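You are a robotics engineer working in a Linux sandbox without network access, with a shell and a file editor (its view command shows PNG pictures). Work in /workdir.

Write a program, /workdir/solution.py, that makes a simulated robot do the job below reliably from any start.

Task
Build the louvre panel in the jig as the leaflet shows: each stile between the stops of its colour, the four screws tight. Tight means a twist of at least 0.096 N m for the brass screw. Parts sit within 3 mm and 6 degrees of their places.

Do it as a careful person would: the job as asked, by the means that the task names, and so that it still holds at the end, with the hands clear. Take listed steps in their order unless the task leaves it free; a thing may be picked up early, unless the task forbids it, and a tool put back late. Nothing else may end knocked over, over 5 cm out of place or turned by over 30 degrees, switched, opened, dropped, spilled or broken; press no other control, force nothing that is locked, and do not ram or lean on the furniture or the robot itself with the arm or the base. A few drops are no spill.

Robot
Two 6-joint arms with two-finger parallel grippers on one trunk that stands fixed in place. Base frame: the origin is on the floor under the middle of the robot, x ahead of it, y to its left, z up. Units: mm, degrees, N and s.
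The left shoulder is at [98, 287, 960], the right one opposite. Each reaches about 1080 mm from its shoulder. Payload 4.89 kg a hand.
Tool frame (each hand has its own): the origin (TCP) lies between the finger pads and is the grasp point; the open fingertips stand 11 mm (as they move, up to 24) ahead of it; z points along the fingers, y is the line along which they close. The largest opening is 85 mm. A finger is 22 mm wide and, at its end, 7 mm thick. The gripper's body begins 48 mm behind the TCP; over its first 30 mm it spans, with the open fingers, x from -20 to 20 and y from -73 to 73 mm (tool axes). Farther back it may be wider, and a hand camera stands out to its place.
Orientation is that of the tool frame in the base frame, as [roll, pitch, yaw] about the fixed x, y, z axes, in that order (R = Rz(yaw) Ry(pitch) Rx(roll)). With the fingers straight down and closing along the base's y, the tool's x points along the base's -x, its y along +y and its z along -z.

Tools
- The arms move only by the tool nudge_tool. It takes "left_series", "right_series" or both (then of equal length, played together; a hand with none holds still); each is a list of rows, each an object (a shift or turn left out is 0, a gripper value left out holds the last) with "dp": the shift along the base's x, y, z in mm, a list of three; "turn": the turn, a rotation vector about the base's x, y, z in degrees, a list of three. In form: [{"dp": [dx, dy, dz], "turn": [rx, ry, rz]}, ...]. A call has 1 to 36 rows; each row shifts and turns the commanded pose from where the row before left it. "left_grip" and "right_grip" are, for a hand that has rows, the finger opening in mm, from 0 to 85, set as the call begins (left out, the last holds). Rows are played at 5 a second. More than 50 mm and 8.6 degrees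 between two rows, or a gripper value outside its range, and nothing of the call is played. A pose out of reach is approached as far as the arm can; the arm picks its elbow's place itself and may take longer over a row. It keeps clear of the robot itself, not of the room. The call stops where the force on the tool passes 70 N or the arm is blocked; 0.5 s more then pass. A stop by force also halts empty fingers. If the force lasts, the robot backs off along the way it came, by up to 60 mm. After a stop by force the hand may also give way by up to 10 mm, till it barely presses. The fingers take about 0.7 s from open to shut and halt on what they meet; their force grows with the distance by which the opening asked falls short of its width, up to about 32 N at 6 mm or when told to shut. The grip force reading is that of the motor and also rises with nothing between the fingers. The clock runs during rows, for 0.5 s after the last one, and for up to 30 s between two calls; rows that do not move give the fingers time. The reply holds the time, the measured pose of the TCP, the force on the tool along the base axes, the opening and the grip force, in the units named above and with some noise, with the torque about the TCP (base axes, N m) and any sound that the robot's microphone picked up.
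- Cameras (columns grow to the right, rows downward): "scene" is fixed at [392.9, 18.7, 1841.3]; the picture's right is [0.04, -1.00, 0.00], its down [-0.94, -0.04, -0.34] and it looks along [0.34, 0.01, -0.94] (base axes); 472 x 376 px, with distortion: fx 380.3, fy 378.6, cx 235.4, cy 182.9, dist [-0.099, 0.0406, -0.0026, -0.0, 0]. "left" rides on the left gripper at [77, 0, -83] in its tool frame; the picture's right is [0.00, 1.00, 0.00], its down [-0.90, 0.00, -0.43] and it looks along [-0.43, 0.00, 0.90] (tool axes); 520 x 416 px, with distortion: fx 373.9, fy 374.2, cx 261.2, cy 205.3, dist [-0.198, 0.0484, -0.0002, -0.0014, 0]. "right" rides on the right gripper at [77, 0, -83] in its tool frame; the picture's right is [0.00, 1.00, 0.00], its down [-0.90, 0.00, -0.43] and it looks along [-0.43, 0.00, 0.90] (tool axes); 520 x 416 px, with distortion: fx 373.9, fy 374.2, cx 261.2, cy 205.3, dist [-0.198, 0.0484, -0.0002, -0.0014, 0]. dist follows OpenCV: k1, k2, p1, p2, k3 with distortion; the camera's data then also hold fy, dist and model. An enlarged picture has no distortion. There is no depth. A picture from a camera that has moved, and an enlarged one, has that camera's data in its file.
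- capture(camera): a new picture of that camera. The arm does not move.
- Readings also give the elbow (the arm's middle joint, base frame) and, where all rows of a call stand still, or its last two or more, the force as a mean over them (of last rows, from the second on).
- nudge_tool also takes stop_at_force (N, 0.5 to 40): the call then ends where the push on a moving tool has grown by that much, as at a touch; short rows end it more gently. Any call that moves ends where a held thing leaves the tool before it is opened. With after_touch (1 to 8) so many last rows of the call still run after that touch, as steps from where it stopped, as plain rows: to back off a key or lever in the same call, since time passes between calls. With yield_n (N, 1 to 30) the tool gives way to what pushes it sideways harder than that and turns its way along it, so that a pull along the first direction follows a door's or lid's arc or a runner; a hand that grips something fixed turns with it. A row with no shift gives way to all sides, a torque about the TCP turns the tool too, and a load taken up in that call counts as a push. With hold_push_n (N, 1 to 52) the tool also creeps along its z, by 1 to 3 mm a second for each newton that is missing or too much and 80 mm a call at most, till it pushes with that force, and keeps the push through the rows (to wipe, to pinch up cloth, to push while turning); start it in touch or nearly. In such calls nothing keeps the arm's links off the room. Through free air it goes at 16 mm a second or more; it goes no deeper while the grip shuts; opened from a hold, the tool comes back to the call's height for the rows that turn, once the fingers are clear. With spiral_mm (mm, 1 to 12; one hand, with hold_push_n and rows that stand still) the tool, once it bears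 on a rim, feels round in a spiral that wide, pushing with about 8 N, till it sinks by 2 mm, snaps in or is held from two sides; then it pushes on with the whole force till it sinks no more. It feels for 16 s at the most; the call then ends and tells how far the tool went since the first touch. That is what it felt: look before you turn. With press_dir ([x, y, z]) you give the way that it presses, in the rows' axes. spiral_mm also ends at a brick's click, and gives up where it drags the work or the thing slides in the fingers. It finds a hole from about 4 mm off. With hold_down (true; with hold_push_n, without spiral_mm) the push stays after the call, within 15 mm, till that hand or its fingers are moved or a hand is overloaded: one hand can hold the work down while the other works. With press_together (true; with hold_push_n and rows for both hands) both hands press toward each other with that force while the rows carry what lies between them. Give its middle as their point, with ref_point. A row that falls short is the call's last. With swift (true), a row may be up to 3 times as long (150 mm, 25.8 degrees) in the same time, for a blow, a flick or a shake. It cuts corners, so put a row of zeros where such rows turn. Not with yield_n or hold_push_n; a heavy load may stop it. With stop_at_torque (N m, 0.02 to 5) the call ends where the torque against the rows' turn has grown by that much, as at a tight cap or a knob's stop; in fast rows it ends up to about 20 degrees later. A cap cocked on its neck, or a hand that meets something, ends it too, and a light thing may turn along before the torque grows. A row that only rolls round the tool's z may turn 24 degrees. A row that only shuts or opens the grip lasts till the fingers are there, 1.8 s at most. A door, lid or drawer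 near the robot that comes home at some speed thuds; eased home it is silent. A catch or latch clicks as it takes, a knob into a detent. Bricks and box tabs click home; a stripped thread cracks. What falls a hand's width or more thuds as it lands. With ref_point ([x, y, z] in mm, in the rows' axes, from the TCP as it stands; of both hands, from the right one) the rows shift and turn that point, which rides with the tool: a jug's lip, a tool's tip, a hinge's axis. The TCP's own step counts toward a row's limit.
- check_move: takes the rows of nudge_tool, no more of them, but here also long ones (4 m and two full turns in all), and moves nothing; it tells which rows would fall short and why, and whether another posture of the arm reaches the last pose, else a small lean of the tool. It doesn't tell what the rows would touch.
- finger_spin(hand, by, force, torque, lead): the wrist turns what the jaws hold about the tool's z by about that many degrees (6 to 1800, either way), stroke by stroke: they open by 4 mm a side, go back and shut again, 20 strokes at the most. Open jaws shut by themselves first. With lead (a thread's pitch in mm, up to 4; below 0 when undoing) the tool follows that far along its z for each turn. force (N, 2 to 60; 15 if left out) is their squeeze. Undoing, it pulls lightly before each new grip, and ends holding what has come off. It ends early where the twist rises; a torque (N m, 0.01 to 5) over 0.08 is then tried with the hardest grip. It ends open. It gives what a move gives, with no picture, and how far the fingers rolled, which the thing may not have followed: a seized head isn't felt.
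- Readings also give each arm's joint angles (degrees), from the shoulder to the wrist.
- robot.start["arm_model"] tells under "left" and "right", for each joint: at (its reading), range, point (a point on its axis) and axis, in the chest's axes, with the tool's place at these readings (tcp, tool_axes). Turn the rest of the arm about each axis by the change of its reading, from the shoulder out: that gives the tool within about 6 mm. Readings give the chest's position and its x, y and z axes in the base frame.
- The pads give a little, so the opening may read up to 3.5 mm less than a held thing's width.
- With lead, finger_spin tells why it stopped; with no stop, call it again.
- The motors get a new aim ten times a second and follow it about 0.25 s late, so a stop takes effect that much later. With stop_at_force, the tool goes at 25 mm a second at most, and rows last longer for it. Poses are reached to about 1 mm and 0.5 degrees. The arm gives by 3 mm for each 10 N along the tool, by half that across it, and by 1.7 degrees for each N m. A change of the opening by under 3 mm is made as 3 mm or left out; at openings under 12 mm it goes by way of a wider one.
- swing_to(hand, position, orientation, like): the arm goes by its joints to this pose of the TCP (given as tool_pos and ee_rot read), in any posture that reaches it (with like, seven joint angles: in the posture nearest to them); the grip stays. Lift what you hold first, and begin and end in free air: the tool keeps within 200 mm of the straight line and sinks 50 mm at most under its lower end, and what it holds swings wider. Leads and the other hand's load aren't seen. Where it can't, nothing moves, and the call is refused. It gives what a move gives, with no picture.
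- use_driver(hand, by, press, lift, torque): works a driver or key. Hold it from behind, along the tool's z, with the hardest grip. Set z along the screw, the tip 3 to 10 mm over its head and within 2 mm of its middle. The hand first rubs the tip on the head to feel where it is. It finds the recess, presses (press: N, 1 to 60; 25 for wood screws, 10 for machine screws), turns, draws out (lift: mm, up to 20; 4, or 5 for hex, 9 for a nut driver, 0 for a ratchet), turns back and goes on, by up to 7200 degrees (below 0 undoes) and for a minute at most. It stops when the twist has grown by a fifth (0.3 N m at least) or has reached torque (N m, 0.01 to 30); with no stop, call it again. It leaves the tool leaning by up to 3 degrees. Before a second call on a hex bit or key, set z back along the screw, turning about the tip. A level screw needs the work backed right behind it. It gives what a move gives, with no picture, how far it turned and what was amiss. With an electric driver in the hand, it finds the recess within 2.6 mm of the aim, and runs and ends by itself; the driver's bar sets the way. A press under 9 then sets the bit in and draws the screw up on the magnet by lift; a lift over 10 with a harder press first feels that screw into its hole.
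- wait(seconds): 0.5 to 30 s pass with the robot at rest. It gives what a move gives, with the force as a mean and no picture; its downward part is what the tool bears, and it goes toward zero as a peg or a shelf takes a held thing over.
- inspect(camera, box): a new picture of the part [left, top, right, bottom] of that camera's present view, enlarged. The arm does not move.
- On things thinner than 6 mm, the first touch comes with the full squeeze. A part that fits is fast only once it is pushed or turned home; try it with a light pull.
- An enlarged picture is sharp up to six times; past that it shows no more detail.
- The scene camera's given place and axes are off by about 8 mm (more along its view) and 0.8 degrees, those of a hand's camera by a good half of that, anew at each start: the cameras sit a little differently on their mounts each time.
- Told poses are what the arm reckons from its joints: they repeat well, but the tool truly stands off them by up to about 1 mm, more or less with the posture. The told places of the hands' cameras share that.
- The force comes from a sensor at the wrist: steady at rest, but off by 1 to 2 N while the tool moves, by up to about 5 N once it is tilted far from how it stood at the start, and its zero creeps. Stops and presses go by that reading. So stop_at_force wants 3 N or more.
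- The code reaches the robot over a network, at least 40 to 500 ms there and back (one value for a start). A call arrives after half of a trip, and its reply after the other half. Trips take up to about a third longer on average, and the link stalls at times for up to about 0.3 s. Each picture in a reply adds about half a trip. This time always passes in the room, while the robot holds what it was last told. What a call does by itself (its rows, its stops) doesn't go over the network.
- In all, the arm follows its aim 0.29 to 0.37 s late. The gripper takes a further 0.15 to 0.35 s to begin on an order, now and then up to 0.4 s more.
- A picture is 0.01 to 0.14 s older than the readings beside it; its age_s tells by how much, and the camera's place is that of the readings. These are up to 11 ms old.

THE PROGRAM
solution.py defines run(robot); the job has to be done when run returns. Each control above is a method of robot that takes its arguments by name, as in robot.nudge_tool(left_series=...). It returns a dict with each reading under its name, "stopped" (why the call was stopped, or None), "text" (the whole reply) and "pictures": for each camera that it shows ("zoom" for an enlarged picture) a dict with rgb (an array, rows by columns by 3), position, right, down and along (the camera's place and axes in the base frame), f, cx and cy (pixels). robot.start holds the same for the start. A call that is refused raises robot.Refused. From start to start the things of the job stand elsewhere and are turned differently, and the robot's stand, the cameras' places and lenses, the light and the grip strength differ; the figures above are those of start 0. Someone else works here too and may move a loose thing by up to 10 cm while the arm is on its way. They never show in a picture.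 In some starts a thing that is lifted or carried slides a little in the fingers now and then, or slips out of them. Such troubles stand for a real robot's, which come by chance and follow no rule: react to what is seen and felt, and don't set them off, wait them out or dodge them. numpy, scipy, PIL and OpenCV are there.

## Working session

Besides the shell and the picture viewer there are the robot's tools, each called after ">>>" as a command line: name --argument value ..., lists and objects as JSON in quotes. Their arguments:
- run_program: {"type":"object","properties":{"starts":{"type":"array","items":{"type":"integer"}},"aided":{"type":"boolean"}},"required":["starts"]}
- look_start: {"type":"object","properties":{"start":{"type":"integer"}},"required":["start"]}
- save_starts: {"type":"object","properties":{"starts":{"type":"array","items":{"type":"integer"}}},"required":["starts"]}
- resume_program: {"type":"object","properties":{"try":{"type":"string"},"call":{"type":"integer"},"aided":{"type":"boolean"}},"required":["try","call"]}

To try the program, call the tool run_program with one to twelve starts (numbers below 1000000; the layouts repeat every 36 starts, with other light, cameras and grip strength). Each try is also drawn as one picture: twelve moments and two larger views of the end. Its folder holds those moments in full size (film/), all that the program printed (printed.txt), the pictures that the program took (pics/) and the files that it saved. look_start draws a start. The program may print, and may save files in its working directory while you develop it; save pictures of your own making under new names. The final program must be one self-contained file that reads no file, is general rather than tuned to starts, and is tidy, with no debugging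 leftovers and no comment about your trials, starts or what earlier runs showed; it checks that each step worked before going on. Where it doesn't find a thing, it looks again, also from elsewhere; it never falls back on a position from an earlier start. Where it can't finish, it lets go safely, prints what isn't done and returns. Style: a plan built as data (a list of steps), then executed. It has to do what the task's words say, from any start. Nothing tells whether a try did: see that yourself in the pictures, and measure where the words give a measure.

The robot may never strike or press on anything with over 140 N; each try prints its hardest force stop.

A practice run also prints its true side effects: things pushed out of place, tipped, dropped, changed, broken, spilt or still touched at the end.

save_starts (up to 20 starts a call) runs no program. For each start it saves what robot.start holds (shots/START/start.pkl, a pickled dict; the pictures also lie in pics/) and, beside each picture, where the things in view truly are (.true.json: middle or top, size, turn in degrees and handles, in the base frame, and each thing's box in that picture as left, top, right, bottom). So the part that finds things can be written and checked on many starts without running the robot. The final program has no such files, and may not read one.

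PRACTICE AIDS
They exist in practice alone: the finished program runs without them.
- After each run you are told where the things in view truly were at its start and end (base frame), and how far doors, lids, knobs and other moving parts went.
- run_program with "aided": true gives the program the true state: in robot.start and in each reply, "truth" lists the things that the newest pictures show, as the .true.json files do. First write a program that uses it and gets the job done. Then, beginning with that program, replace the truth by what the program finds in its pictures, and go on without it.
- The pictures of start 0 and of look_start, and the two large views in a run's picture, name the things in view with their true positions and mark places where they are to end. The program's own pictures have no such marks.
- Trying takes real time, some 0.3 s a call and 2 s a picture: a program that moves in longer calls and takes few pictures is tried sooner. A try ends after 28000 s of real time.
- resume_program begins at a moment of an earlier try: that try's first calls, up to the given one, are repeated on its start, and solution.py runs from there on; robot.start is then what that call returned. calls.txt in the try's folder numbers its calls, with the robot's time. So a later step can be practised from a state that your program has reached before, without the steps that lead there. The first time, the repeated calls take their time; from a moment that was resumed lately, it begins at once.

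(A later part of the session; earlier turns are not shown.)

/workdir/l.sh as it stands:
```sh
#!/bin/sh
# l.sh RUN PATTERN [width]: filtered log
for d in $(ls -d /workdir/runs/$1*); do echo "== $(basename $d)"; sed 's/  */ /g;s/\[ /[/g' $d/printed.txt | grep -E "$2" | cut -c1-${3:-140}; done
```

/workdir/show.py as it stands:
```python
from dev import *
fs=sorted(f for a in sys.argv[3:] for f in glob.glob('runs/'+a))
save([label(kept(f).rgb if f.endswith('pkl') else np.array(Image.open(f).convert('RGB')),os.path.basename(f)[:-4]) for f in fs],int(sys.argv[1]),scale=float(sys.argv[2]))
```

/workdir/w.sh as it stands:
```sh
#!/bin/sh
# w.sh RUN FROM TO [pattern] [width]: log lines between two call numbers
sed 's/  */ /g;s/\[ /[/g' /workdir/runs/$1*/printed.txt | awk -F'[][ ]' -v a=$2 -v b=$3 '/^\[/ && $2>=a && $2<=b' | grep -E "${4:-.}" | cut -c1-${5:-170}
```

>>> run_program --starts '[318,319,320,321,322,323,324,325,326,327,344,348]' --aided true

```text
start 318: the program ran to its end; ended at 1471 s after 828 calls; force stops 0; side effects: none; picture: runs/064_start318/film.png
truly, at the start (base frame, mm): red-tipped stile middle [760.0, -264.0, 758.0], turned 6.0 degrees; louvre rail middle [860.0, -570.0, 758.0], turned -85.0 degrees; cover bead middle [791.0, -409.0, 754.0], turned 0.0 degrees; blue-tipped stile middle [783.0, -327.0, 758.0], turned 0.0 degrees; louvre rail middle [733.0, -646.0, 758.0], turned -98.0 degrees; cover bead middle [792.0, -471.0, 754.0], turned 0.0 degrees; louvre slat middle [721.0, 322.0, 767.0], turned -90.0 degrees; louvre slat middle [724.0, 290.0, 767.0], turned -90.0 degrees; louvre slat middle [727.0, 258.0, 767.0], turned 7.0 degrees; louvre slat middle [730.0, 227.0, 767.0], turned -90.0 degrees; louvre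 slat middle [733.0, 195.0, 767.0], turned -90.0 degrees; louvre slat middle [736.0, 163.0, 767.0], turned 14.0 degrees; brass screw middle [875.0, 344.0, 756.0], turned -91.0 degrees; brass screw middle [874.0, 294.0, 756.0], turned -91.0 degrees; brass screw middle [873.0, 244.0, 756.0], turned -91.0 degrees; brass screw middle [872.0, 195.0, 756.0], turned -91.0 degrees
truly, at the end (base frame, mm): red-tipped stile middle [688.0, -50.0, 770.0], turned -90.0 degrees; louvre rail middle [777.0, -170.0, 770.0], turned -90.0 degrees; cover bead middle [688.0, -51.0, 792.0], turned -90.0 degrees; blue-tipped stile middle [868.0, -50.0, 770.0], turned -90.0 degrees; louvre rail middle [778.0, 70.0, 770.0], turned 90.0 degrees; cover bead middle [868.0, -50.0, 792.0], turned 90.0 degrees; louvre slat middle [778.0, -66.0, 771.0], turned -90.0 degrees; louvre slat middle [778.0, -34.0, 771.0], turned -90.0 degrees; louvre slat middle [778.0, 30.0, 771.0], turned -90.0 degrees; louvre slat middle [778.0, -2.0, 771.0], turned -90.0 degrees; louvre slat middle [778.0, -130.0, 771.0], turned -90.0 degrees; louvre slat middle [778.0, -98.0, 771.0], turned -90.0 degrees; brass screw middle [683.0, -120.0, 788.0], turned 173.0 degrees; brass screw middle [873.0, 20.0, 788.0], turned 158.0 degrees; cross screwdriver middle [780.0, 445.0, 841.0], turned 25.0 degrees; electric cross screwdriver middle [854.0, 479.0, 899.0], turned 26.0 degrees
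truly, parts that move: way bar (green end pushed in: it drives in; red: o slides from -5 (shut) to 5 (open) mm: 5 at the start, 5 to 5 on the way, 5 at the end; electric cross screwdriver shaft turns from 0 (shut) to 360 (open) degrees: -0 at the start, -7734.4 to -0 on the way, -7734.4 at the end

start 319: the program ran to its end; ended at 1713 s after 869 calls; force stops 0; side effects: none; picture: runs/064_start319/film.png
truly, at the start (base frame, mm): red-tipped stile middle [837.0, -256.0, 758.0], turned -9.0 degrees; louvre rail middle [866.0, -524.0, 758.0], turned -90.0 degrees; cover bead middle [783.0, -392.0, 754.0], turned 0.0 degrees; blue-tipped stile middle [770.0, -334.0, 758.0], turned 1.0 degrees; louvre rail middle [862.0, -605.0, 758.0], turned -102.0 degrees; cover bead middle [783.0, -454.0, 754.0], turned 0.0 degrees; louvre slat middle [707.0, 327.0, 767.0], turned 45.0 degrees; louvre slat middle [712.0, 296.0, 767.0], turned 45.0 degrees; louvre slat middle [717.0, 264.0, 767.0], turned 90.0 degrees; louvre slat middle [722.0, 232.0, 767.0], turned 45.0 degrees; louvre slat middle [727.0, 201.0, 767.0], turned 90.0 degrees; louvre slat middle [732.0, 169.0, 767.0], turned 45.0 degrees; brass screw middle [955.0, 402.0, 743.0], turned -23.0 degrees; brass screw middle [909.0, 280.0, 756.0], turned -52.0 degrees; brass screw middle [939.0, 240.0, 756.0], turned -52.0 degrees; brass screw middle [970.0, 201.0, 756.0], turned -52.0 degrees
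truly, at the end (base frame, mm): red-tipped stile middle [688.0, -50.0, 770.0], turned -90.0 degrees; louvre rail middle [777.0, -171.0, 770.0], turned -90.0 degrees; cover bead middle [688.0, -51.0, 792.0], turned -90.0 degrees; blue-tipped stile middle [868.0, -51.0, 770.0], turned -90.0 degrees; louvre rail middle [779.0, 69.0, 770.0], turned 90.0 degrees; cover bead middle [868.0, -50.0, 792.0], turned 90.0 degrees; louvre slat middle [778.0, -34.0, 771.0], turned -90.0 degrees; louvre slat middle [778.0, -130.0, 771.0], turned -90.0 degrees; louvre slat middle [778.0, -2.0, 771.0], turned -90.0 degrees; louvre slat middle [778.0, 30.0, 771.0], turned -90.0 degrees; louvre slat middle [778.0, -98.0, 771.0], turned -90.0 degrees; louvre slat middle [778.0, -66.0, 771.0], turned -90.0 degrees; brass screw middle [683.0, -120.0, 788.0], turned -134.0 degrees; cross screwdriver middle [779.0, 476.0, 841.0], turned -5.0 degrees; electric cross screwdriver middle [864.0, 472.0, 899.0], turned -4.0 degrees; slat comb middle [720.0, 247.0, 751.0], turned -81.0 degrees
truly, parts that move: way bar (green end pushed in: it drives in; red: o slides from -5 (shut) to 5 (open) mm: 5 at the start, 5 to 5 on the way, 5 at the end; electric cross screwdriver shaft turns from 0 (shut) to 360 (open) degrees: -0 at the start, -7686.9 to -0 on the way, -7686.9 at the end

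start 320: the program ran to its end; ended at 2220 s after 1036 calls; force stops 0; side effects: none; picture: runs/064_start320/film.png
truly, at the start (base frame, mm): red-tipped stile middle [806.0, -167.0, 758.0], turned -2.0 degrees; louvre rail middle [833.0, -435.0, 758.0], turned -90.0 degrees; cover bead middle [839.0, -30.0, 756.0], turned -2.0 degrees; blue-tipped stile middle [774.0, -226.0, 758.0], turned 2.0 degrees; louvre rail middle [715.0, -570.0, 758.0], turned 173.0 degrees; cover bead middle [834.0, -362.0, 754.0], turned -3.0 degrees; louvre slat middle [707.0, 443.0, 767.0], turned 0.0 degrees; louvre slat middle [712.0, 412.0, 767.0], turned 0.0 degrees; louvre slat middle [717.0, 380.0, 767.0], turned 0.0 degrees; louvre slat middle [722.0, 349.0, 767.0], turned 0.0 degrees; louvre slat middle [727.0, 317.0, 767.0], turned 0.0 degrees; louvre slat middle [732.0, 285.0, 767.0], turned 0.0 degrees; brass screw middle [1062.0, 370.0, 743.0], turned -13.0 degrees; brass screw middle [1017.0, 296.0, 756.0], turned -129.0 degrees; brass screw middle [986.0, 258.0, 756.0], turned -129.0 degrees; brass screw middle [875.0, 264.0, 743.0], turned 124.0 degrees
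truly, at the end (base frame, mm): red-tipped stile middle [688.0, 50.0, 770.0], turned -90.0 degrees; louvre rail middle [778.0, -70.0, 770.0], turned -90.0 degrees; cover bead middle [688.0, 50.0, 792.0], turned -90.0 degrees; blue-tipped stile middle [868.0, 50.0, 770.0], turned -90.0 degrees; louvre rail middle [779.0, 170.0, 770.0], turned -90.0 degrees; cover bead middle [867.0, 51.0, 792.0], turned 90.0 degrees; louvre slat middle [778.0, 66.0, 771.0], turned -90.0 degrees; louvre slat middle [778.0, 98.0, 771.0], turned -90.0 degrees; louvre slat middle [778.0, -30.0, 771.0], turned -90.0 degrees; louvre slat middle [779.0, 130.0, 771.0], turned -90.0 degrees; louvre slat middle [778.0, 2.0, 771.0], turned -90.0 degrees; louvre slat middle [778.0, 34.0, 771.0], turned -90.0 degrees; brass screw middle [873.0, -20.0, 788.0], turned 129.0 degrees; cross screwdriver middle [701.0, 534.0, 841.0], turned 9.0 degrees; electric cross screwdriver middle [787.0, 546.0, 899.0], turned 8.0 degrees; way bar (green end pushed in: it drives in; red: o middle [786.0, 542.0, 848.0], slid to 5.0 (shut -5.0, open 5.0)
truly, parts that move: way bar (green end pushed in: it drives in; red: o slides from -5 (shut) to 5 (open) mm: 5 at the start, 5 to 5 on the way, 5 at the end; electric cross screwdriver shaft turns from 0 (shut) to 360 (open) degrees: -0 at the start, -17701.8 to -0 on the way, -17701.8 at the end

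start 321: the program ran to its end; ended at 479 s after 258 calls; force stops 0; side effects: none; picture: runs/064_start321/film.png
truly, at the start (base frame, mm): red-tipped stile middle [919.0, -312.0, 758.0], turned -1.0 degrees; louvre rail middle [803.0, -575.0, 758.0], turned -90.0 degrees; cover bead middle [845.0, -452.0, 754.0], turned -2.0 degrees; blue-tipped stile middle [820.0, -371.0, 758.0], turned -4.0 degrees; louvre rail middle [765.0, -659.0, 758.0], turned 113.0 degrees; cover bead middle [843.0, -514.0, 754.0], turned -2.0 degrees; louvre slat middle [760.0, 271.0, 767.0], turned 27.0 degrees; louvre slat middle [761.0, 239.0, 767.0], turned 27.0 degrees; louvre slat middle [762.0, 207.0, 767.0], turned 27.0 degrees; louvre slat middle [764.0, 175.0, 767.0], turned 27.0 degrees; louvre slat middle [765.0, 143.0, 767.0], turned 27.0 degrees; louvre slat middle [766.0, 111.0, 767.0], turned 27.0 degrees; brass screw middle [1019.0, 277.0, 743.0], turned -179.0 degrees; brass screw middle [903.0, 240.0, 756.0], turned -90.0 degrees; brass screw middle [903.0, 190.0, 756.0], turned -90.0 degrees; brass screw middle [926.0, 95.0, 743.0], turned 102.0 degrees
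truly, at the end (base frame, mm): red-tipped stile middle [918.0, -337.0, 755.0], turned -4.0 degrees; louvre rail middle [803.0, -575.0, 758.0], turned -90.0 degrees; cover bead middle [845.0, -452.0, 754.0], turned -2.0 degrees; blue-tipped stile middle [820.0, -372.0, 758.0], turned -4.0 degrees; louvre rail middle [765.0, -659.0, 758.0], turned 113.0 degrees; louvre slat middle [760.0, 271.0, 767.0], turned 27.0 degrees; louvre slat middle [761.0, 239.0, 767.0], turned 27.0 degrees; louvre slat middle [762.0, 207.0, 767.0], turned 27.0 degrees; louvre slat middle [764.0, 175.0, 767.0], turned 27.0 degrees; louvre slat middle [765.0, 143.0, 767.0], turned 27.0 degrees; louvre slat middle [766.0, 111.0, 767.0], turned 27.0 degrees; brass screw middle [1019.0, 277.0, 743.0], turned -179.0 degrees; brass screw middle [903.0, 240.0, 756.0], turned -90.0 degrees; brass screw middle [903.0, 190.0, 756.0], turned -90.0 degrees; brass screw middle [926.0, 95.0, 743.0], turned 102.0 degrees; bead rest middle [844.0, -485.0, 745.0], turned -92.0 degrees

start 322: the program ran to its end; ended at 1990 s after 984 calls; force stops 0; side effects: none; picture: runs/064_start322/film.png
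truly, at the start (base frame, mm): red-tipped stile middle [836.0, -180.0, 758.0], turned 0.0 degrees; louvre rail middle [749.0, -428.0, 758.0], turned -90.0 degrees; cover bead middle [807.0, -302.0, 754.0], turned 0.0 degrees; blue-tipped stile middle [773.0, -237.0, 758.0], turned 2.0 degrees; louvre rail middle [840.0, -508.0, 758.0], turned -66.0 degrees; cover bead middle [806.0, -364.0, 754.0], turned 0.0 degrees; louvre slat middle [737.0, 451.0, 767.0], turned -72.0 degrees; louvre slat middle [740.0, 419.0, 767.0], turned -72.0 degrees; louvre slat middle [743.0, 388.0, 767.0], turned -72.0 degrees; louvre slat middle [745.0, 356.0, 767.0], turned -114.0 degrees; louvre slat middle [748.0, 324.0, 767.0], turned -72.0 degrees; louvre slat middle [751.0, 292.0, 767.0], turned -72.0 degrees; brass screw middle [870.0, 481.0, 743.0], turned 152.0 degrees; brass screw middle [926.0, 317.0, 756.0], turned -85.0 degrees; brass screw middle [930.0, 268.0, 756.0], turned -85.0 degrees; brass screw middle [839.0, 242.0, 743.0], turned -117.0 degrees
truly, at the end (base frame, mm): red-tipped stile middle [688.0, 50.0, 770.0], turned -90.0 degrees; louvre rail middle [779.0, 170.0, 770.0], turned 90.0 degrees; cover bead middle [867.0, 49.0, 792.0], turned 90.0 degrees; blue-tipped stile middle [868.0, 50.0, 770.0], turned -90.0 degrees; louvre rail middle [778.0, -70.0, 770.0], turned -90.0 degrees; cover bead middle [688.0, 49.0, 792.0], turned -90.0 degrees; louvre slat middle [778.0, 2.0, 771.0], turned -90.0 degrees; louvre slat middle [778.0, 98.0, 771.0], turned -90.0 degrees; louvre slat middle [778.0, 66.0, 771.0], turned -90.0 degrees; louvre slat middle [778.0, 130.0, 771.0], turned -90.0 degrees; louvre slat middle [778.0, 34.0, 771.0], turned -90.0 degrees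; louvre slat middle [778.0, -30.0, 771.0], turned -90.0 degrees; brass screw middle [873.0, -20.0, 788.0], turned -153.0 degrees; cross screwdriver middle [695.0, 560.0, 841.0], turned 25.0 degrees; electric cross screwdriver middle [773.0, 596.0, 899.0], turned 25.0 degrees; way bar (green end pushed in: it drives in; red: o middle [774.0, 591.0, 848.0], slid to 5.0 (shut -5.0, open 5.0)
truly, parts that move: way bar (green end pushed in: it drives in; red: o slides from -5 (shut) to 5 (open) mm: 5 at the start, 5 to 5 on the way, 5 at the end; electric cross screwdriver shaft turns from 0 (shut) to 360 (open) degrees: -1934.5 at the start, -7653.8 to -1934.5 on the way, -7653.8 at the end

start 323: the program ran to its end; ended at 1837 s after 1037 calls; force stops 0; side effects: none; picture: runs/064_start323/film.png
truly, at the start (base frame, mm): red-tipped stile middle [812.0, -265.0, 758.0], turned 3.0 degrees; louvre rail middle [750.0, -525.0, 758.0], turned -88.0 degrees; cover bead middle [782.0, -396.0, 754.0], turned -2.0 degrees; blue-tipped stile middle [792.0, -330.0, 758.0], turned 178.0 degrees; louvre rail middle [747.0, -615.0, 758.0], turned -95.0 degrees; cover bead middle [780.0, -458.0, 754.0], turned -2.0 degrees; louvre slat middle [746.0, 356.0, 767.0], turned 90.0 degrees; louvre slat middle [745.0, 324.0, 767.0], turned 90.0 degrees; louvre slat middle [744.0, 292.0, 767.0], turned 90.0 degrees; louvre slat middle [743.0, 260.0, 767.0], turned 90.0 degrees; louvre slat middle [742.0, 228.0, 767.0], turned 90.0 degrees; louvre slat middle [741.0, 196.0, 767.0], turned 90.0 degrees; brass screw middle [954.0, 306.0, 743.0], turned -157.0 degrees; brass screw middle [886.0, 285.0, 756.0], turned -96.0 degrees; brass screw middle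 [880.0, 236.0, 756.0], turned -96.0 degrees; brass screw middle [874.0, 186.0, 756.0], turned -96.0 degrees
truly, at the end (base frame, mm): red-tipped stile middle [688.0, -50.0, 770.0], turned -90.0 degrees; louvre rail middle [778.0, 70.0, 770.0], turned -90.0 degrees; cover bead middle [868.0, -50.0, 792.0], turned 90.0 degrees; blue-tipped stile middle [868.0, -50.0, 770.0], turned -90.0 degrees; louvre rail middle [778.0, -170.0, 770.0], turned 90.0 degrees; cover bead middle [689.0, -50.0, 792.0], turned -90.0 degrees; louvre slat middle [778.0, -130.0, 771.0], turned -90.0 degrees; louvre slat middle [778.0, -2.0, 771.0], turned -90.0 degrees; louvre slat middle [778.0, -34.0, 771.0], turned -90.0 degrees; louvre slat middle [778.0, -66.0, 771.0], turned -90.0 degrees; louvre slat middle [778.0, 30.0, 771.0], turned -90.0 degrees; louvre slat middle [778.0, -98.0, 771.0], turned -90.0 degrees; brass screw middle [683.0, -120.0, 788.0], turned 135.0 degrees; cross screwdriver middle [721.0, 456.0, 841.0], turned 20.0 degrees; electric cross screwdriver middle [797.0, 484.0, 899.0], turned 20.0 degrees; way bar (green end pushed in: it drives in; red: o middle [800.0, 480.0, 848.0], slid to 5.0 (shut -5.0, open 5.0)
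truly, parts that move: way bar (green end pushed in: it drives in; red: o slides from -5 (shut) to 5 (open) mm: 5 at the start, 5 to 5 on the way, 5 at the end; electric cross screwdriver shaft turns from 0 (shut) to 360 (open) degrees: -1924.5 at the start, -7939.8 to -1924.5 on the way, -7939.8 at the end

start 324: the program ran to its end; ended at 2073 s after 916 calls; force stops 0; side effects: none; picture: runs/064_start324/film.png
truly, at the start (base frame, mm): red-tipped stile middle [796.0, -178.0, 758.0], turned -1.0 degrees; louvre rail middle [849.0, -435.0, 758.0], turned -84.0 degrees; cover bead middle [757.0, -305.0, 754.0], turned 0.0 degrees; blue-tipped stile middle [808.0, -233.0, 758.0], turned -180.0 degrees; louvre rail middle [729.0, -519.0, 758.0], turned 80.0 degrees; cover bead middle [758.0, -367.0, 754.0], turned 0.0 degrees; louvre slat middle [724.0, 445.0, 767.0], turned -90.0 degrees; louvre slat middle [725.0, 413.0, 767.0], turned -90.0 degrees; louvre slat middle [726.0, 381.0, 767.0], turned -90.0 degrees; louvre slat middle [727.0, 349.0, 767.0], turned -90.0 degrees; louvre slat middle [728.0, 317.0, 767.0], turned -90.0 degrees; louvre slat middle [729.0, 285.0, 767.0], turned -90.0 degrees; brass screw middle [849.0, 411.0, 743.0], turned -167.0 degrees; brass screw middle [909.0, 381.0, 756.0], turned -91.0 degrees; brass screw middle [908.0, 331.0, 756.0], turned -91.0 degrees; brass screw middle [907.0, 281.0, 756.0], turned -91.0 degrees
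truly, at the end (base frame, mm): red-tipped stile middle [688.0, 50.0, 770.0], turned -90.0 degrees; louvre rail middle [777.0, -70.0, 770.0], turned -90.0 degrees; cover bead middle [867.0, 49.0, 792.0], turned 90.0 degrees; blue-tipped stile middle [868.0, 50.0, 770.0], turned -90.0 degrees; louvre rail middle [779.0, 170.0, 770.0], turned 90.0 degrees; cover bead middle [689.0, 51.0, 792.0], turned -90.0 degrees; louvre slat middle [778.0, 2.0, 771.0], turned -90.0 degrees; louvre slat middle [778.0, 98.0, 771.0], turned -90.0 degrees; louvre slat middle [778.0, 34.0, 771.0], turned -90.0 degrees; louvre slat middle [778.0, 130.0, 771.0], turned -90.0 degrees; louvre slat middle [778.0, 66.0, 771.0], turned -90.0 degrees; louvre slat middle [778.0, -30.0, 771.0], turned -90.0 degrees; brass screw middle [873.0, -20.0, 788.0], turned -159.0 degrees; cross screwdriver middle [754.0, 554.0, 841.0], turned 17.0 degrees; slat comb middle [726.0, 364.0, 751.0], turned -88.0 degrees; electric cross screwdriver middle [837.0, 578.0, 899.0], turned 18.0 degrees
truly, parts that move: way bar (green end pushed in: it drives in; red: o slides from -5 (shut) to 5 (open) mm: 5 at the start, 5 to 5 on the way, 5 at the end; electric cross screwdriver shaft turns from 0 (shut) to 360 (open) degrees: -3837.8 at the start, -7743.5 to -3837.8 on the way, -7743.4 at the end

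start 325: the program ran to its end; ended at 2232 s after 1061 calls; force stops 0; side effects: none; picture: runs/064_start325/film.png
truly, at the start (base frame, mm): red-tipped stile middle [853.0, -311.0, 758.0], turned 7.0 degrees; louvre rail middle [878.0, -628.0, 758.0], turned -3.0 degrees; cover bead middle [833.0, -442.0, 754.0], turned 0.0 degrees; blue-tipped stile middle [846.0, -381.0, 758.0], turned 1.0 degrees; louvre rail middle [751.0, -597.0, 758.0], turned -104.0 degrees; cover bead middle [833.0, -504.0, 754.0], turned 0.0 degrees; louvre slat middle [795.0, 281.0, 767.0], turned 0.0 degrees; louvre slat middle [792.0, 249.0, 767.0], turned 0.0 degrees; louvre slat middle [788.0, 217.0, 767.0], turned 0.0 degrees; louvre slat middle [784.0, 185.0, 767.0], turned 0.0 degrees; louvre slat middle [781.0, 153.0, 767.0], turned 0.0 degrees; louvre slat middle [777.0, 122.0, 767.0], turned 0.0 degrees; brass screw middle [925.0, 234.0, 743.0], turned 37.0 degrees; brass screw middle [1017.0, 208.0, 756.0], turned -76.0 degrees; brass screw middle [949.0, 79.0, 743.0], turned -4.0 degrees; cross screwdriver middle [744.0, 377.0, 841.0], turned 7.0 degrees
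truly, at the end (base frame, mm): red-tipped stile middle [738.0, -100.0, 770.0], turned -90.0 degrees; louvre rail middle [829.0, 20.0, 770.0], turned -90.0 degrees; cover bead middle [918.0, -101.0, 792.0], turned 90.0 degrees; blue-tipped stile middle [918.0, -101.0, 770.0], turned -90.0 degrees; louvre rail middle [828.0, -221.0, 770.0], turned 90.0 degrees; cover bead middle [739.0, -100.0, 792.0], turned -90.0 degrees; louvre slat middle [828.0, -84.0, 771.0], turned -90.0 degrees; louvre slat middle [828.0, -116.0, 771.0], turned -90.0 degrees; louvre slat middle [828.0, -148.0, 771.0], turned -90.0 degrees; louvre slat middle [829.0, -20.0, 771.0], turned -90.0 degrees; louvre slat middle [828.0, -52.0, 771.0], turned -90.0 degrees; louvre slat middle [828.0, -180.0, 771.0], turned -90.0 degrees; brass screw middle [923.0, -171.0, 788.0], turned 138.0 degrees; brass screw middle [733.0, -30.0, 788.0], turned 94.0 degrees; cross screwdriver middle [744.0, 377.0, 841.0], turned 7.0 degrees; electric cross screwdriver middle [830.0, 386.0, 899.0], turned 8.0 degrees
truly, parts that move: way bar (green end pushed in: it drives in; red: o slides from -5 (shut) to 5 (open) mm: 5 at the start, 5 to 5 on the way, 5 at the end; electric cross screwdriver shaft turns from 0 (shut) to 360 (open) degrees: -1908.1 at the start, -7800.4 to -1908.1 on the way, -7800.3 at the end

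start 326: the program ran to its end; ended at 1665 s after 954 calls; force stops 0; side effects: none; picture: runs/064_start326/film.png
truly, at the start (base frame, mm): red-tipped stile middle [776.0, -204.0, 758.0], turned 2.0 degrees; louvre rail middle [753.0, -475.0, 758.0], turned -90.0 degrees; cover bead middle [785.0, -339.0, 754.0], turned -3.0 degrees; blue-tipped stile middle [767.0, -270.0, 758.0], turned 5.0 degrees; louvre rail middle [725.0, -555.0, 758.0], turned -104.0 degrees; cover bead middle [739.0, -398.0, 754.0], turned -8.0 degrees; louvre slat middle [726.0, 362.0, 767.0], turned -14.0 degrees; louvre slat middle [726.0, 330.0, 767.0], turned -14.0 degrees; louvre slat middle [725.0, 298.0, 767.0], turned -14.0 degrees; louvre slat middle [725.0, 266.0, 767.0], turned -14.0 degrees; louvre slat middle [724.0, 234.0, 767.0], turned -14.0 degrees; louvre slat middle [723.0, 202.0, 767.0], turned -14.0 degrees; brass screw middle [956.0, 380.0, 756.0], turned -89.0 degrees; brass screw middle [956.0, 330.0, 756.0], turned -89.0 degrees; brass screw middle [956.0, 280.0, 756.0], turned -89.0 degrees; brass screw middle [957.0, 230.0, 756.0], turned -89.0 degrees
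truly, at the end (base frame, mm): red-tipped stile middle [688.0, 0.0, 770.0], turned -90.0 degrees; louvre rail middle [779.0, 119.0, 770.0], turned -90.0 degrees; cover bead middle [868.0, 0.0, 792.0], turned 90.0 degrees; blue-tipped stile middle [868.0, 0.0, 770.0], turned -90.0 degrees; louvre rail middle [777.0, -120.0, 770.0], turned 90.0 degrees; cover bead middle [688.0, -1.0, 792.0], turned -90.0 degrees; louvre slat middle [778.0, 16.0, 771.0], turned -90.0 degrees; louvre slat middle [778.0, -48.0, 771.0], turned -90.0 degrees; louvre slat middle [778.0, 80.0, 771.0], turned -90.0 degrees; louvre slat middle [778.0, 48.0, 771.0], turned -90.0 degrees; louvre slat middle [778.0, -80.0, 771.0], turned -90.0 degrees; louvre slat middle [778.0, -16.0, 771.0], turned -90.0 degrees; brass screw middle [683.0, -70.0, 788.0], turned 97.0 degrees; cross screwdriver middle [824.0, 466.0, 841.0], turned 13.0 degrees; slat comb middle [725.0, 282.0, 751.0], turned -91.0 degrees; bead rest middle [783.0, -372.0, 745.0], turned -93.0 degrees
truly, parts that move: way bar (green end pushed in: it drives in; red: o slides from -5 (shut) to 5 (open) mm: 5 at the start, 5 to 5 on the way, 5 at the end; electric cross screwdriver shaft turns from 0 (shut) to 360 (open) degrees: -3832.1 at the start, -7797.8 to -3832 on the way, -7797.8 at the end

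start 327: the program ran to its end; ended at 1775 s after 899 calls; force stops 0; side effects: none; picture: runs/064_start327/film.png
truly, at the start (base frame, mm): red-tipped stile middle [783.0, -215.0, 758.0], turned 0.0 degrees; louvre rail middle [753.0, -475.0, 758.0], turned -90.0 degrees; cover bead middle [783.0, -342.0, 754.0], turned 0.0 degrees; blue-tipped stile middle [783.0, -277.0, 758.0], turned 0.0 degrees; louvre rail middle [786.0, -620.0, 758.0], turned -143.0 degrees; cover bead middle [757.0, -392.0, 754.0], turned -178.0 degrees; louvre slat middle [738.0, 380.0, 767.0], turned 0.0 degrees; louvre slat middle [738.0, 348.0, 767.0], turned 0.0 degrees; louvre slat middle [738.0, 316.0, 767.0], turned 0.0 degrees; louvre slat middle [738.0, 284.0, 767.0], turned 0.0 degrees; louvre slat middle [738.0, 252.0, 767.0], turned 0.0 degrees; louvre slat middle [738.0, 220.0, 767.0], turned 0.0 degrees; brass screw middle [867.0, 453.0, 743.0], turned -177.0 degrees; brass screw middle [873.0, 325.0, 756.0], turned -90.0 degrees; brass screw middle [873.0, 275.0, 756.0], turned -90.0 degrees; brass screw middle [873.0, 225.0, 756.0], turned -90.0 degrees
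truly, at the end (base frame, mm): red-tipped stile middle [688.0, 0.0, 770.0], turned -90.0 degrees; louvre rail middle [778.0, 120.0, 770.0], turned -90.0 degrees; cover bead middle [867.0, 0.0, 792.0], turned 90.0 degrees; blue-tipped stile middle [868.0, 0.0, 770.0], turned -90.0 degrees; louvre rail middle [778.0, -120.0, 770.0], turned 90.0 degrees; cover bead middle [688.0, 0.0, 792.0], turned -90.0 degrees; louvre slat middle [778.0, -16.0, 771.0], turned -90.0 degrees; louvre slat middle [778.0, -48.0, 771.0], turned -90.0 degrees; louvre slat middle [778.0, 48.0, 771.0], turned -90.0 degrees; louvre slat middle [778.0, 80.0, 771.0], turned -90.0 degrees; louvre slat middle [778.0, 16.0, 771.0], turned -90.0 degrees; louvre slat middle [778.0, -80.0, 771.0], turned -90.0 degrees; brass screw middle [683.0, -70.0, 788.0], turned -170.0 degrees; cross screwdriver middle [712.0, 490.0, 841.0], turned 0.0 degrees; electric cross screwdriver middle [796.0, 489.0, 899.0], turned 0.0 degrees; way bar (green end pushed in: it drives in; red: o middle [796.0, 484.0, 848.0], slid to 5.0 (shut -5.0, open 5.0)
truly, parts that move: way bar (green end pushed in: it drives in; red: o slides from -5 (shut) to 5 (open) mm: 5 at the start, 5 to 5 on the way, 5 at the end; electric cross screwdriver shaft turns from 0 (shut) to 360 (open) degrees: -0 at the start, -7745.8 to -0 on the way, -7745.8 at the end

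start 344: the program ran to its end; ended at 1787 s after 893 calls; force stops 0; side effects: none; picture: runs/064_start344/film.png
truly, at the start (base frame, mm): red-tipped stile middle [828.0, -305.0, 758.0], turned 4.0 degrees; louvre rail middle [782.0, -583.0, 758.0], turned -94.0 degrees; cover bead middle [833.0, -444.0, 754.0], turned 3.0 degrees; blue-tipped stile middle [840.0, -376.0, 758.0], turned -2.0 degrees; louvre rail middle [857.0, -705.0, 758.0], turned 175.0 degrees; cover bead middle [836.0, -506.0, 754.0], turned 3.0 degrees; louvre slat middle [765.0, 262.0, 767.0], turned 90.0 degrees; louvre slat middle [765.0, 230.0, 767.0], turned 90.0 degrees; louvre slat middle [764.0, 198.0, 767.0], turned 90.0 degrees; louvre slat middle [764.0, 166.0, 767.0], turned 90.0 degrees; louvre slat middle [763.0, 134.0, 767.0], turned 90.0 degrees; louvre slat middle [763.0, 102.0, 767.0], turned 90.0 degrees; brass screw middle [1034.0, 274.0, 743.0], turned 93.0 degrees; brass screw middle [962.0, 225.0, 756.0], turned -102.0 degrees; brass screw middle [951.0, 176.0, 756.0], turned -102.0 degrees; brass screw middle [940.0, 127.0, 756.0], turned -102.0 degrees
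truly, at the end (base frame, mm): red-tipped stile middle [738.0, -100.0, 770.0], turned -90.0 degrees; louvre rail middle [829.0, 20.0, 770.0], turned 90.0 degrees; cover bead middle [738.0, -100.0, 792.0], turned -90.0 degrees; blue-tipped stile middle [918.0, -100.0, 770.0], turned -90.0 degrees; louvre rail middle [827.0, -220.0, 770.0], turned 90.0 degrees; cover bead middle [918.0, -100.0, 792.0], turned 90.0 degrees; louvre slat middle [828.0, -148.0, 771.0], turned -90.0 degrees; louvre slat middle [828.0, -116.0, 771.0], turned -90.0 degrees; louvre slat middle [828.0, -84.0, 771.0], turned -90.0 degrees; louvre slat middle [828.0, -20.0, 771.0], turned -90.0 degrees; louvre slat middle [827.0, -180.0, 771.0], turned -90.0 degrees; louvre slat middle [828.0, -52.0, 771.0], turned -90.0 degrees; brass screw middle [733.0, -30.0, 788.0], turned 40.0 degrees; brass screw middle [733.0, -170.0, 788.0], turned 88.0 degrees; cross screwdriver middle [772.0, 382.0, 841.0], turned 26.0 degrees; electric cross screwdriver middle [849.0, 419.0, 899.0], turned 26.0 degrees
truly, parts that move: way bar (green end pushed in: it drives in; red: o slides from -5 (shut) to 5 (open) mm: 5 at the start, 5 to 5 on the way, 5 at the end; electric cross screwdriver shaft turns from 0 (shut) to 360 (open) degrees: -7674.2 at the start, -7674.2 to -7674.2 on the way, -7674.2 at the end

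start 348: the program ran to its end; ended at 1442 s after 796 calls; force stops 0; side effects: none; picture: runs/064_start348/film.png
truly, at the start (base frame, mm): red-tipped stile middle [829.0, -271.0, 758.0], turned -3.0 degrees; louvre rail middle [765.0, -527.0, 758.0], turned -92.0 degrees; cover bead middle [823.0, -392.0, 754.0], turned 2.0 degrees; blue-tipped stile middle [846.0, -329.0, 758.0], turned 2.0 degrees; louvre rail middle [905.0, -585.0, 758.0], turned -88.0 degrees; cover bead middle [861.0, -471.0, 754.0], turned -178.0 degrees; louvre slat middle [757.0, 338.0, 767.0], turned 0.0 degrees; louvre slat middle [760.0, 306.0, 767.0], turned 0.0 degrees; louvre slat middle [762.0, 274.0, 767.0], turned 0.0 degrees; louvre slat middle [764.0, 242.0, 767.0], turned 0.0 degrees; louvre slat middle [767.0, 210.0, 767.0], turned 0.0 degrees; louvre slat middle [769.0, 178.0, 767.0], turned 0.0 degrees; brass screw middle [909.0, 370.0, 756.0], turned -78.0 degrees; brass screw middle [920.0, 321.0, 756.0], turned -78.0 degrees; brass screw middle [931.0, 272.0, 756.0], turned -78.0 degrees; brass screw middle [941.0, 223.0, 756.0], turned -78.0 degrees
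truly, at the end (base frame, mm): red-tipped stile middle [738.0, -51.0, 770.0], turned -90.0 degrees; louvre rail middle [829.0, 70.0, 770.0], turned -90.0 degrees; cover bead middle [917.0, -49.0, 792.0], turned 90.0 degrees; blue-tipped stile middle [918.0, -50.0, 770.0], turned -90.0 degrees; louvre rail middle [827.0, -170.0, 770.0], turned -90.0 degrees; cover bead middle [739.0, -51.0, 792.0], turned -90.0 degrees; louvre slat middle [828.0, -98.0, 771.0], turned -90.0 degrees; louvre slat middle [828.0, -130.0, 771.0], turned -90.0 degrees; louvre slat middle [828.0, -66.0, 771.0], turned -90.0 degrees; louvre slat middle [828.0, 30.0, 771.0], turned -90.0 degrees; louvre slat middle [828.0, -2.0, 771.0], turned -90.0 degrees; louvre slat middle [828.0, -34.0, 771.0], turned -90.0 degrees; brass screw middle [733.0, -121.0, 788.0], turned 111.0 degrees; cross screwdriver middle [807.0, 473.0, 841.0], turned 7.0 degrees; electric cross screwdriver middle [892.0, 480.0, 899.0], turned 7.0 degrees; slat comb middle [763.0, 258.0, 751.0], turned -86.0 degrees
truly, parts that move: way bar (green end pushed in: it drives in; red: o slides from -5 (shut) to 5 (open) mm: 5 at the start, 5 to 5 on the way, 5 at the end; electric cross screwdriver shaft turns from 0 (shut) to 360 (open) degrees: -1970.3 at the start, -7786.6 to -1970.3 on the way, -7786.6 at the end
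```

```bash
cd /workdir; ./l.sh 064 'ALL DONE|TROUBLE|FAILED|Error|LEANT|STOP|SWEEP|PROPPED|TURN|PUSH|straightened' 150
```

```text
== 064_start318
[603 1080] straightened 5.00 <[826.6 -14.9 813.6] r[-180. 0. -90.1]> [-1.4 0.7 0.4] [21.27 -0.63 0.73 -0.1 0.1 0.16]
[828 1471] ALL DONE
== 064_start319
[113 212] STOP nudge_tool stopped in row 3 (right hand): the held thing left the tool; the commanded pose is now the measured one
[115 214] TROUBLE lay the blue stile the blue stile has slipped out of the right hand None None
[869 1713] ALL DONE
== 064_start320
[225 477] STOP nudge_tool stopped in row 3 (left hand): the held thing left the tool; the commanded pose is now the measured one
[227 479] TROUBLE slide in slat 1 the slat 1 has slipped out of the left hand None None
[263 554] STOP nudge_tool stopped in row 3 (left hand): the held thing left the tool; the commanded pose is now the measured one
[265 556] TROUBLE slide in slat 1 the slat 1 has slipped out of the left hand None None
[344 729] TROUBLE slide in slat 2 the slat 2 does not show where it was None None
[810 1719] straightened 5.00 <[729.9 87. 813.6] r[-180. 0. -89.9]> [2.3 1.2 -0.8] [-21.8 0.23 1.03 0.2 -0.3 -0.1 ]
[965 2062] TROUBLE tighten screw 3 the screw has not been driven home None None
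[1036 2220] ALL DONE
== 064_start321
[81 153] STOP nudge_tool stopped in row 3 (right hand): the held thing left the tool; the commanded pose is now the measured one
[83 155] TROUBLE lay the red stile the red stile has slipped out of the right hand None None
[108 200] TROUBLE lay the red stile there is no way to grip the red stile None None
[133 247] TROUBLE lay the red stile there is no way to grip the red stile None None
[158 293] TROUBLE lay the red stile there is no way to grip the red stile None None
[183 340] TROUBLE lay the red stile there is no way to grip the red stile None None
[208 386] TROUBLE lay the red stile there is no way to grip the red stile None None
[233 431] TROUBLE lay the red stile there is no way to grip the red stile None None
[258 478] TROUBLE lay the red stile there is no way to grip the red stile None None
[258 478] FAILED 3 lay the red stile
== 064_start322
[114 223] STOP nudge_tool stopped in row 16 (right hand): the held thing left the tool; the commanded pose is now the measured one
[116 225] TROUBLE lay the blue stile the blue stile has slipped out of the right hand None None
[151 302] TURN -1.00 <[758.5 49.4 842. ] r[45. 0. 179.9]> <[-35.2 0. 23.7] r[180. 0. -0.]>
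[984 1989] ALL DONE
== 064_start323
[77 128] TROUBLE lay the red stile the red stile does not show where it was None None
[422 771] STOP nudge_tool stopped in row 3 (left hand): the held thing left the tool; the commanded pose is now the measured one
[424 772] TROUBLE slide in slat 5 the slat 5 has slipped out of the left hand None None
[745 1310] PROPPED 3 14.02 2.59 14.02 2.59 <[954.2 306.4 743.2] r[6.4 83. 30. ]>
[754 1331] STOP nudge_tool stopped in row 1 (left hand): the held thing left the tool; the commanded pose is now the measured one
[756 1333] TROUBLE stand screw 4 in its hole the screw 4 has slipped out of the left hand None None
[1005 1772] TROUBLE put the driver back the driver does not go into its place None None
[1037 1837] ALL DONE
== 064_start324
[244 536] TROUBLE fit the right rail the rail 2 does not go down into its place None None
[916 2072] ALL DONE
== 064_start325
[80 159] STOP nudge_tool stopped in row 3 (right hand): the held thing left the tool; the commanded pose is now the measured one
[82 161] TROUBLE lay the red stile the red stile has slipped out of the right hand None None
[356 749] TROUBLE slide in slat 3 the slat 3 is not where it was None None
[376 788] TROUBLE slide in slat 3 the slat 3 is not where it was None None
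[684 1458] straightened 5.00 <[873.5 -66.3 814.6] r[-174.8 3. -89.9]> [-4. 0.1 0.9] [22.44 -0.14 -0.14 0.3 0.42 -0.04]
[765 1619] PROPPED 3 14.01 2.48 15.95 2.72 <[949. 79.6 743.3] r[4.5 83. -180. ]>
[833 1769] TROUBLE tighten screw 1 the driver does not show where it was None None
[853 1804] TROUBLE tighten screw 1 the driver does not show where it was None None
[873 1840] TROUBLE tighten screw 1 the driver does not show where it was None None
[893 1876] TROUBLE tighten screw 1 the driver does not show where it was None None
[913 1912] TROUBLE tighten screw 1 the driver does not show where it was None None
[1061 2232] ALL DONE
== 064_start326
[150 252] STOP nudge_tool stopped in row 7 (right hand): the held thing left the tool; the commanded pose is now the measured one
[152 253] TROUBLE fit the left rail the rail 1 has slipped out of the right hand None None
[188 308] TURN -1.00 <[757.8 -0.6 842. ] r[-45. 0. -0.1]> <[-24.4 0. 23.7] r[180. 0. 180.]>
[295 509] STOP nudge_tool stopped in row 3 (left hand): the held thing left the tool; the commanded pose is now the measured one
[297 511] TROUBLE slide in slat 1 the slat 1 has slipped out of the left hand None None
[954 1665] ALL DONE
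== 064_start327
[113 210] TROUBLE lay the blue stile the fingers did not close on the blue stile None None
[899 1775] ALL DONE
== 064_start344
[893 1787] ALL DONE
== 064_start348
[796 1442] ALL DONE
```

```bash
cd /workdir; ./w.sh 064_start321 60 110 'refit|TROUBLE|grasp|found|HUNT' 150; python3 show.py 2 1.2 '064_start321/v010*hunt*' '064_start321/v010*pre*'
```

```text
[68 124] found red stile <[919.5 -312.1 758.6] r[0.1 -0.1 -1.4]>
[68 124] found blue stile <[821. -370.8 758.2] r[0. 0.1 175.8]>
[68 124] found rail 1 <[803.3 -575.3 758.3] r[0. -0. -0.1]>
[68 124] found rail 2 <[765.5 -659.1 757.5] r[-0. 0. 22.9]>
[68 124] found bead 1 <[845.5 -452.3 754.9] r[0.1 -0.2 177.9]>
[68 124] found bead 2 <[843.1 -514. 754.9] r[0. -0.1 177.9]>
[72 135] refit red stile 0.89 0.79 <[919.2 -311.4 758.4] r[0.3 -0. -1.4]> [-0.31 0.66 -0.19 0.11 0.02 -0.05]
[72 135] grasp red stile 1.54 30.00 40.00 <[-0. 0. 16.7] r[180. 0. 180.]>
[76 143] refit red stile 0.99 0.97 <[919.5 -312.1 758.3] r[-0. -0. -1.4]> [0.35 -0.63 0.28 -0. -0.02 0.04]
[83 155] TROUBLE lay the red stile the red stile has slipped out of the right hand None None
[95 173] found blue stile <[820.2 -372.2 758.9] r[-0.1 0.1 176.4]>
[95 173] found rail 1 <[803.2 -575.5 758.4] r[-0.1 0. 0.2]>
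[95 173] found rail 2 <[765.2 -659. 757.3] r[-0.1 0. 22.8]>
[95 173] found bead 1 <[844.2 -451.9 755. ] r[0.1 0.1 177.9]>
[95 173] found bead 2 <[842.5 -513.7 754.7] r[-0.1 -0.1 177.8]>
[104 191] HUNT red stile [919.29 -312.51 770. ] <[918.6 -337.5 755.9] r[89.9 0.2 -4.1]>
[107 200] refit red stile 0.85 0.80 <[919.9 -337. 755.7] r[89.9 1.3 -4. ]> [1.21 0.49 -0.26 0.12 1.02 0.16]
[107 200] grasp red stile 100.00
[108 200] TROUBLE lay the red stile there is no way to grip the red stile None None
```

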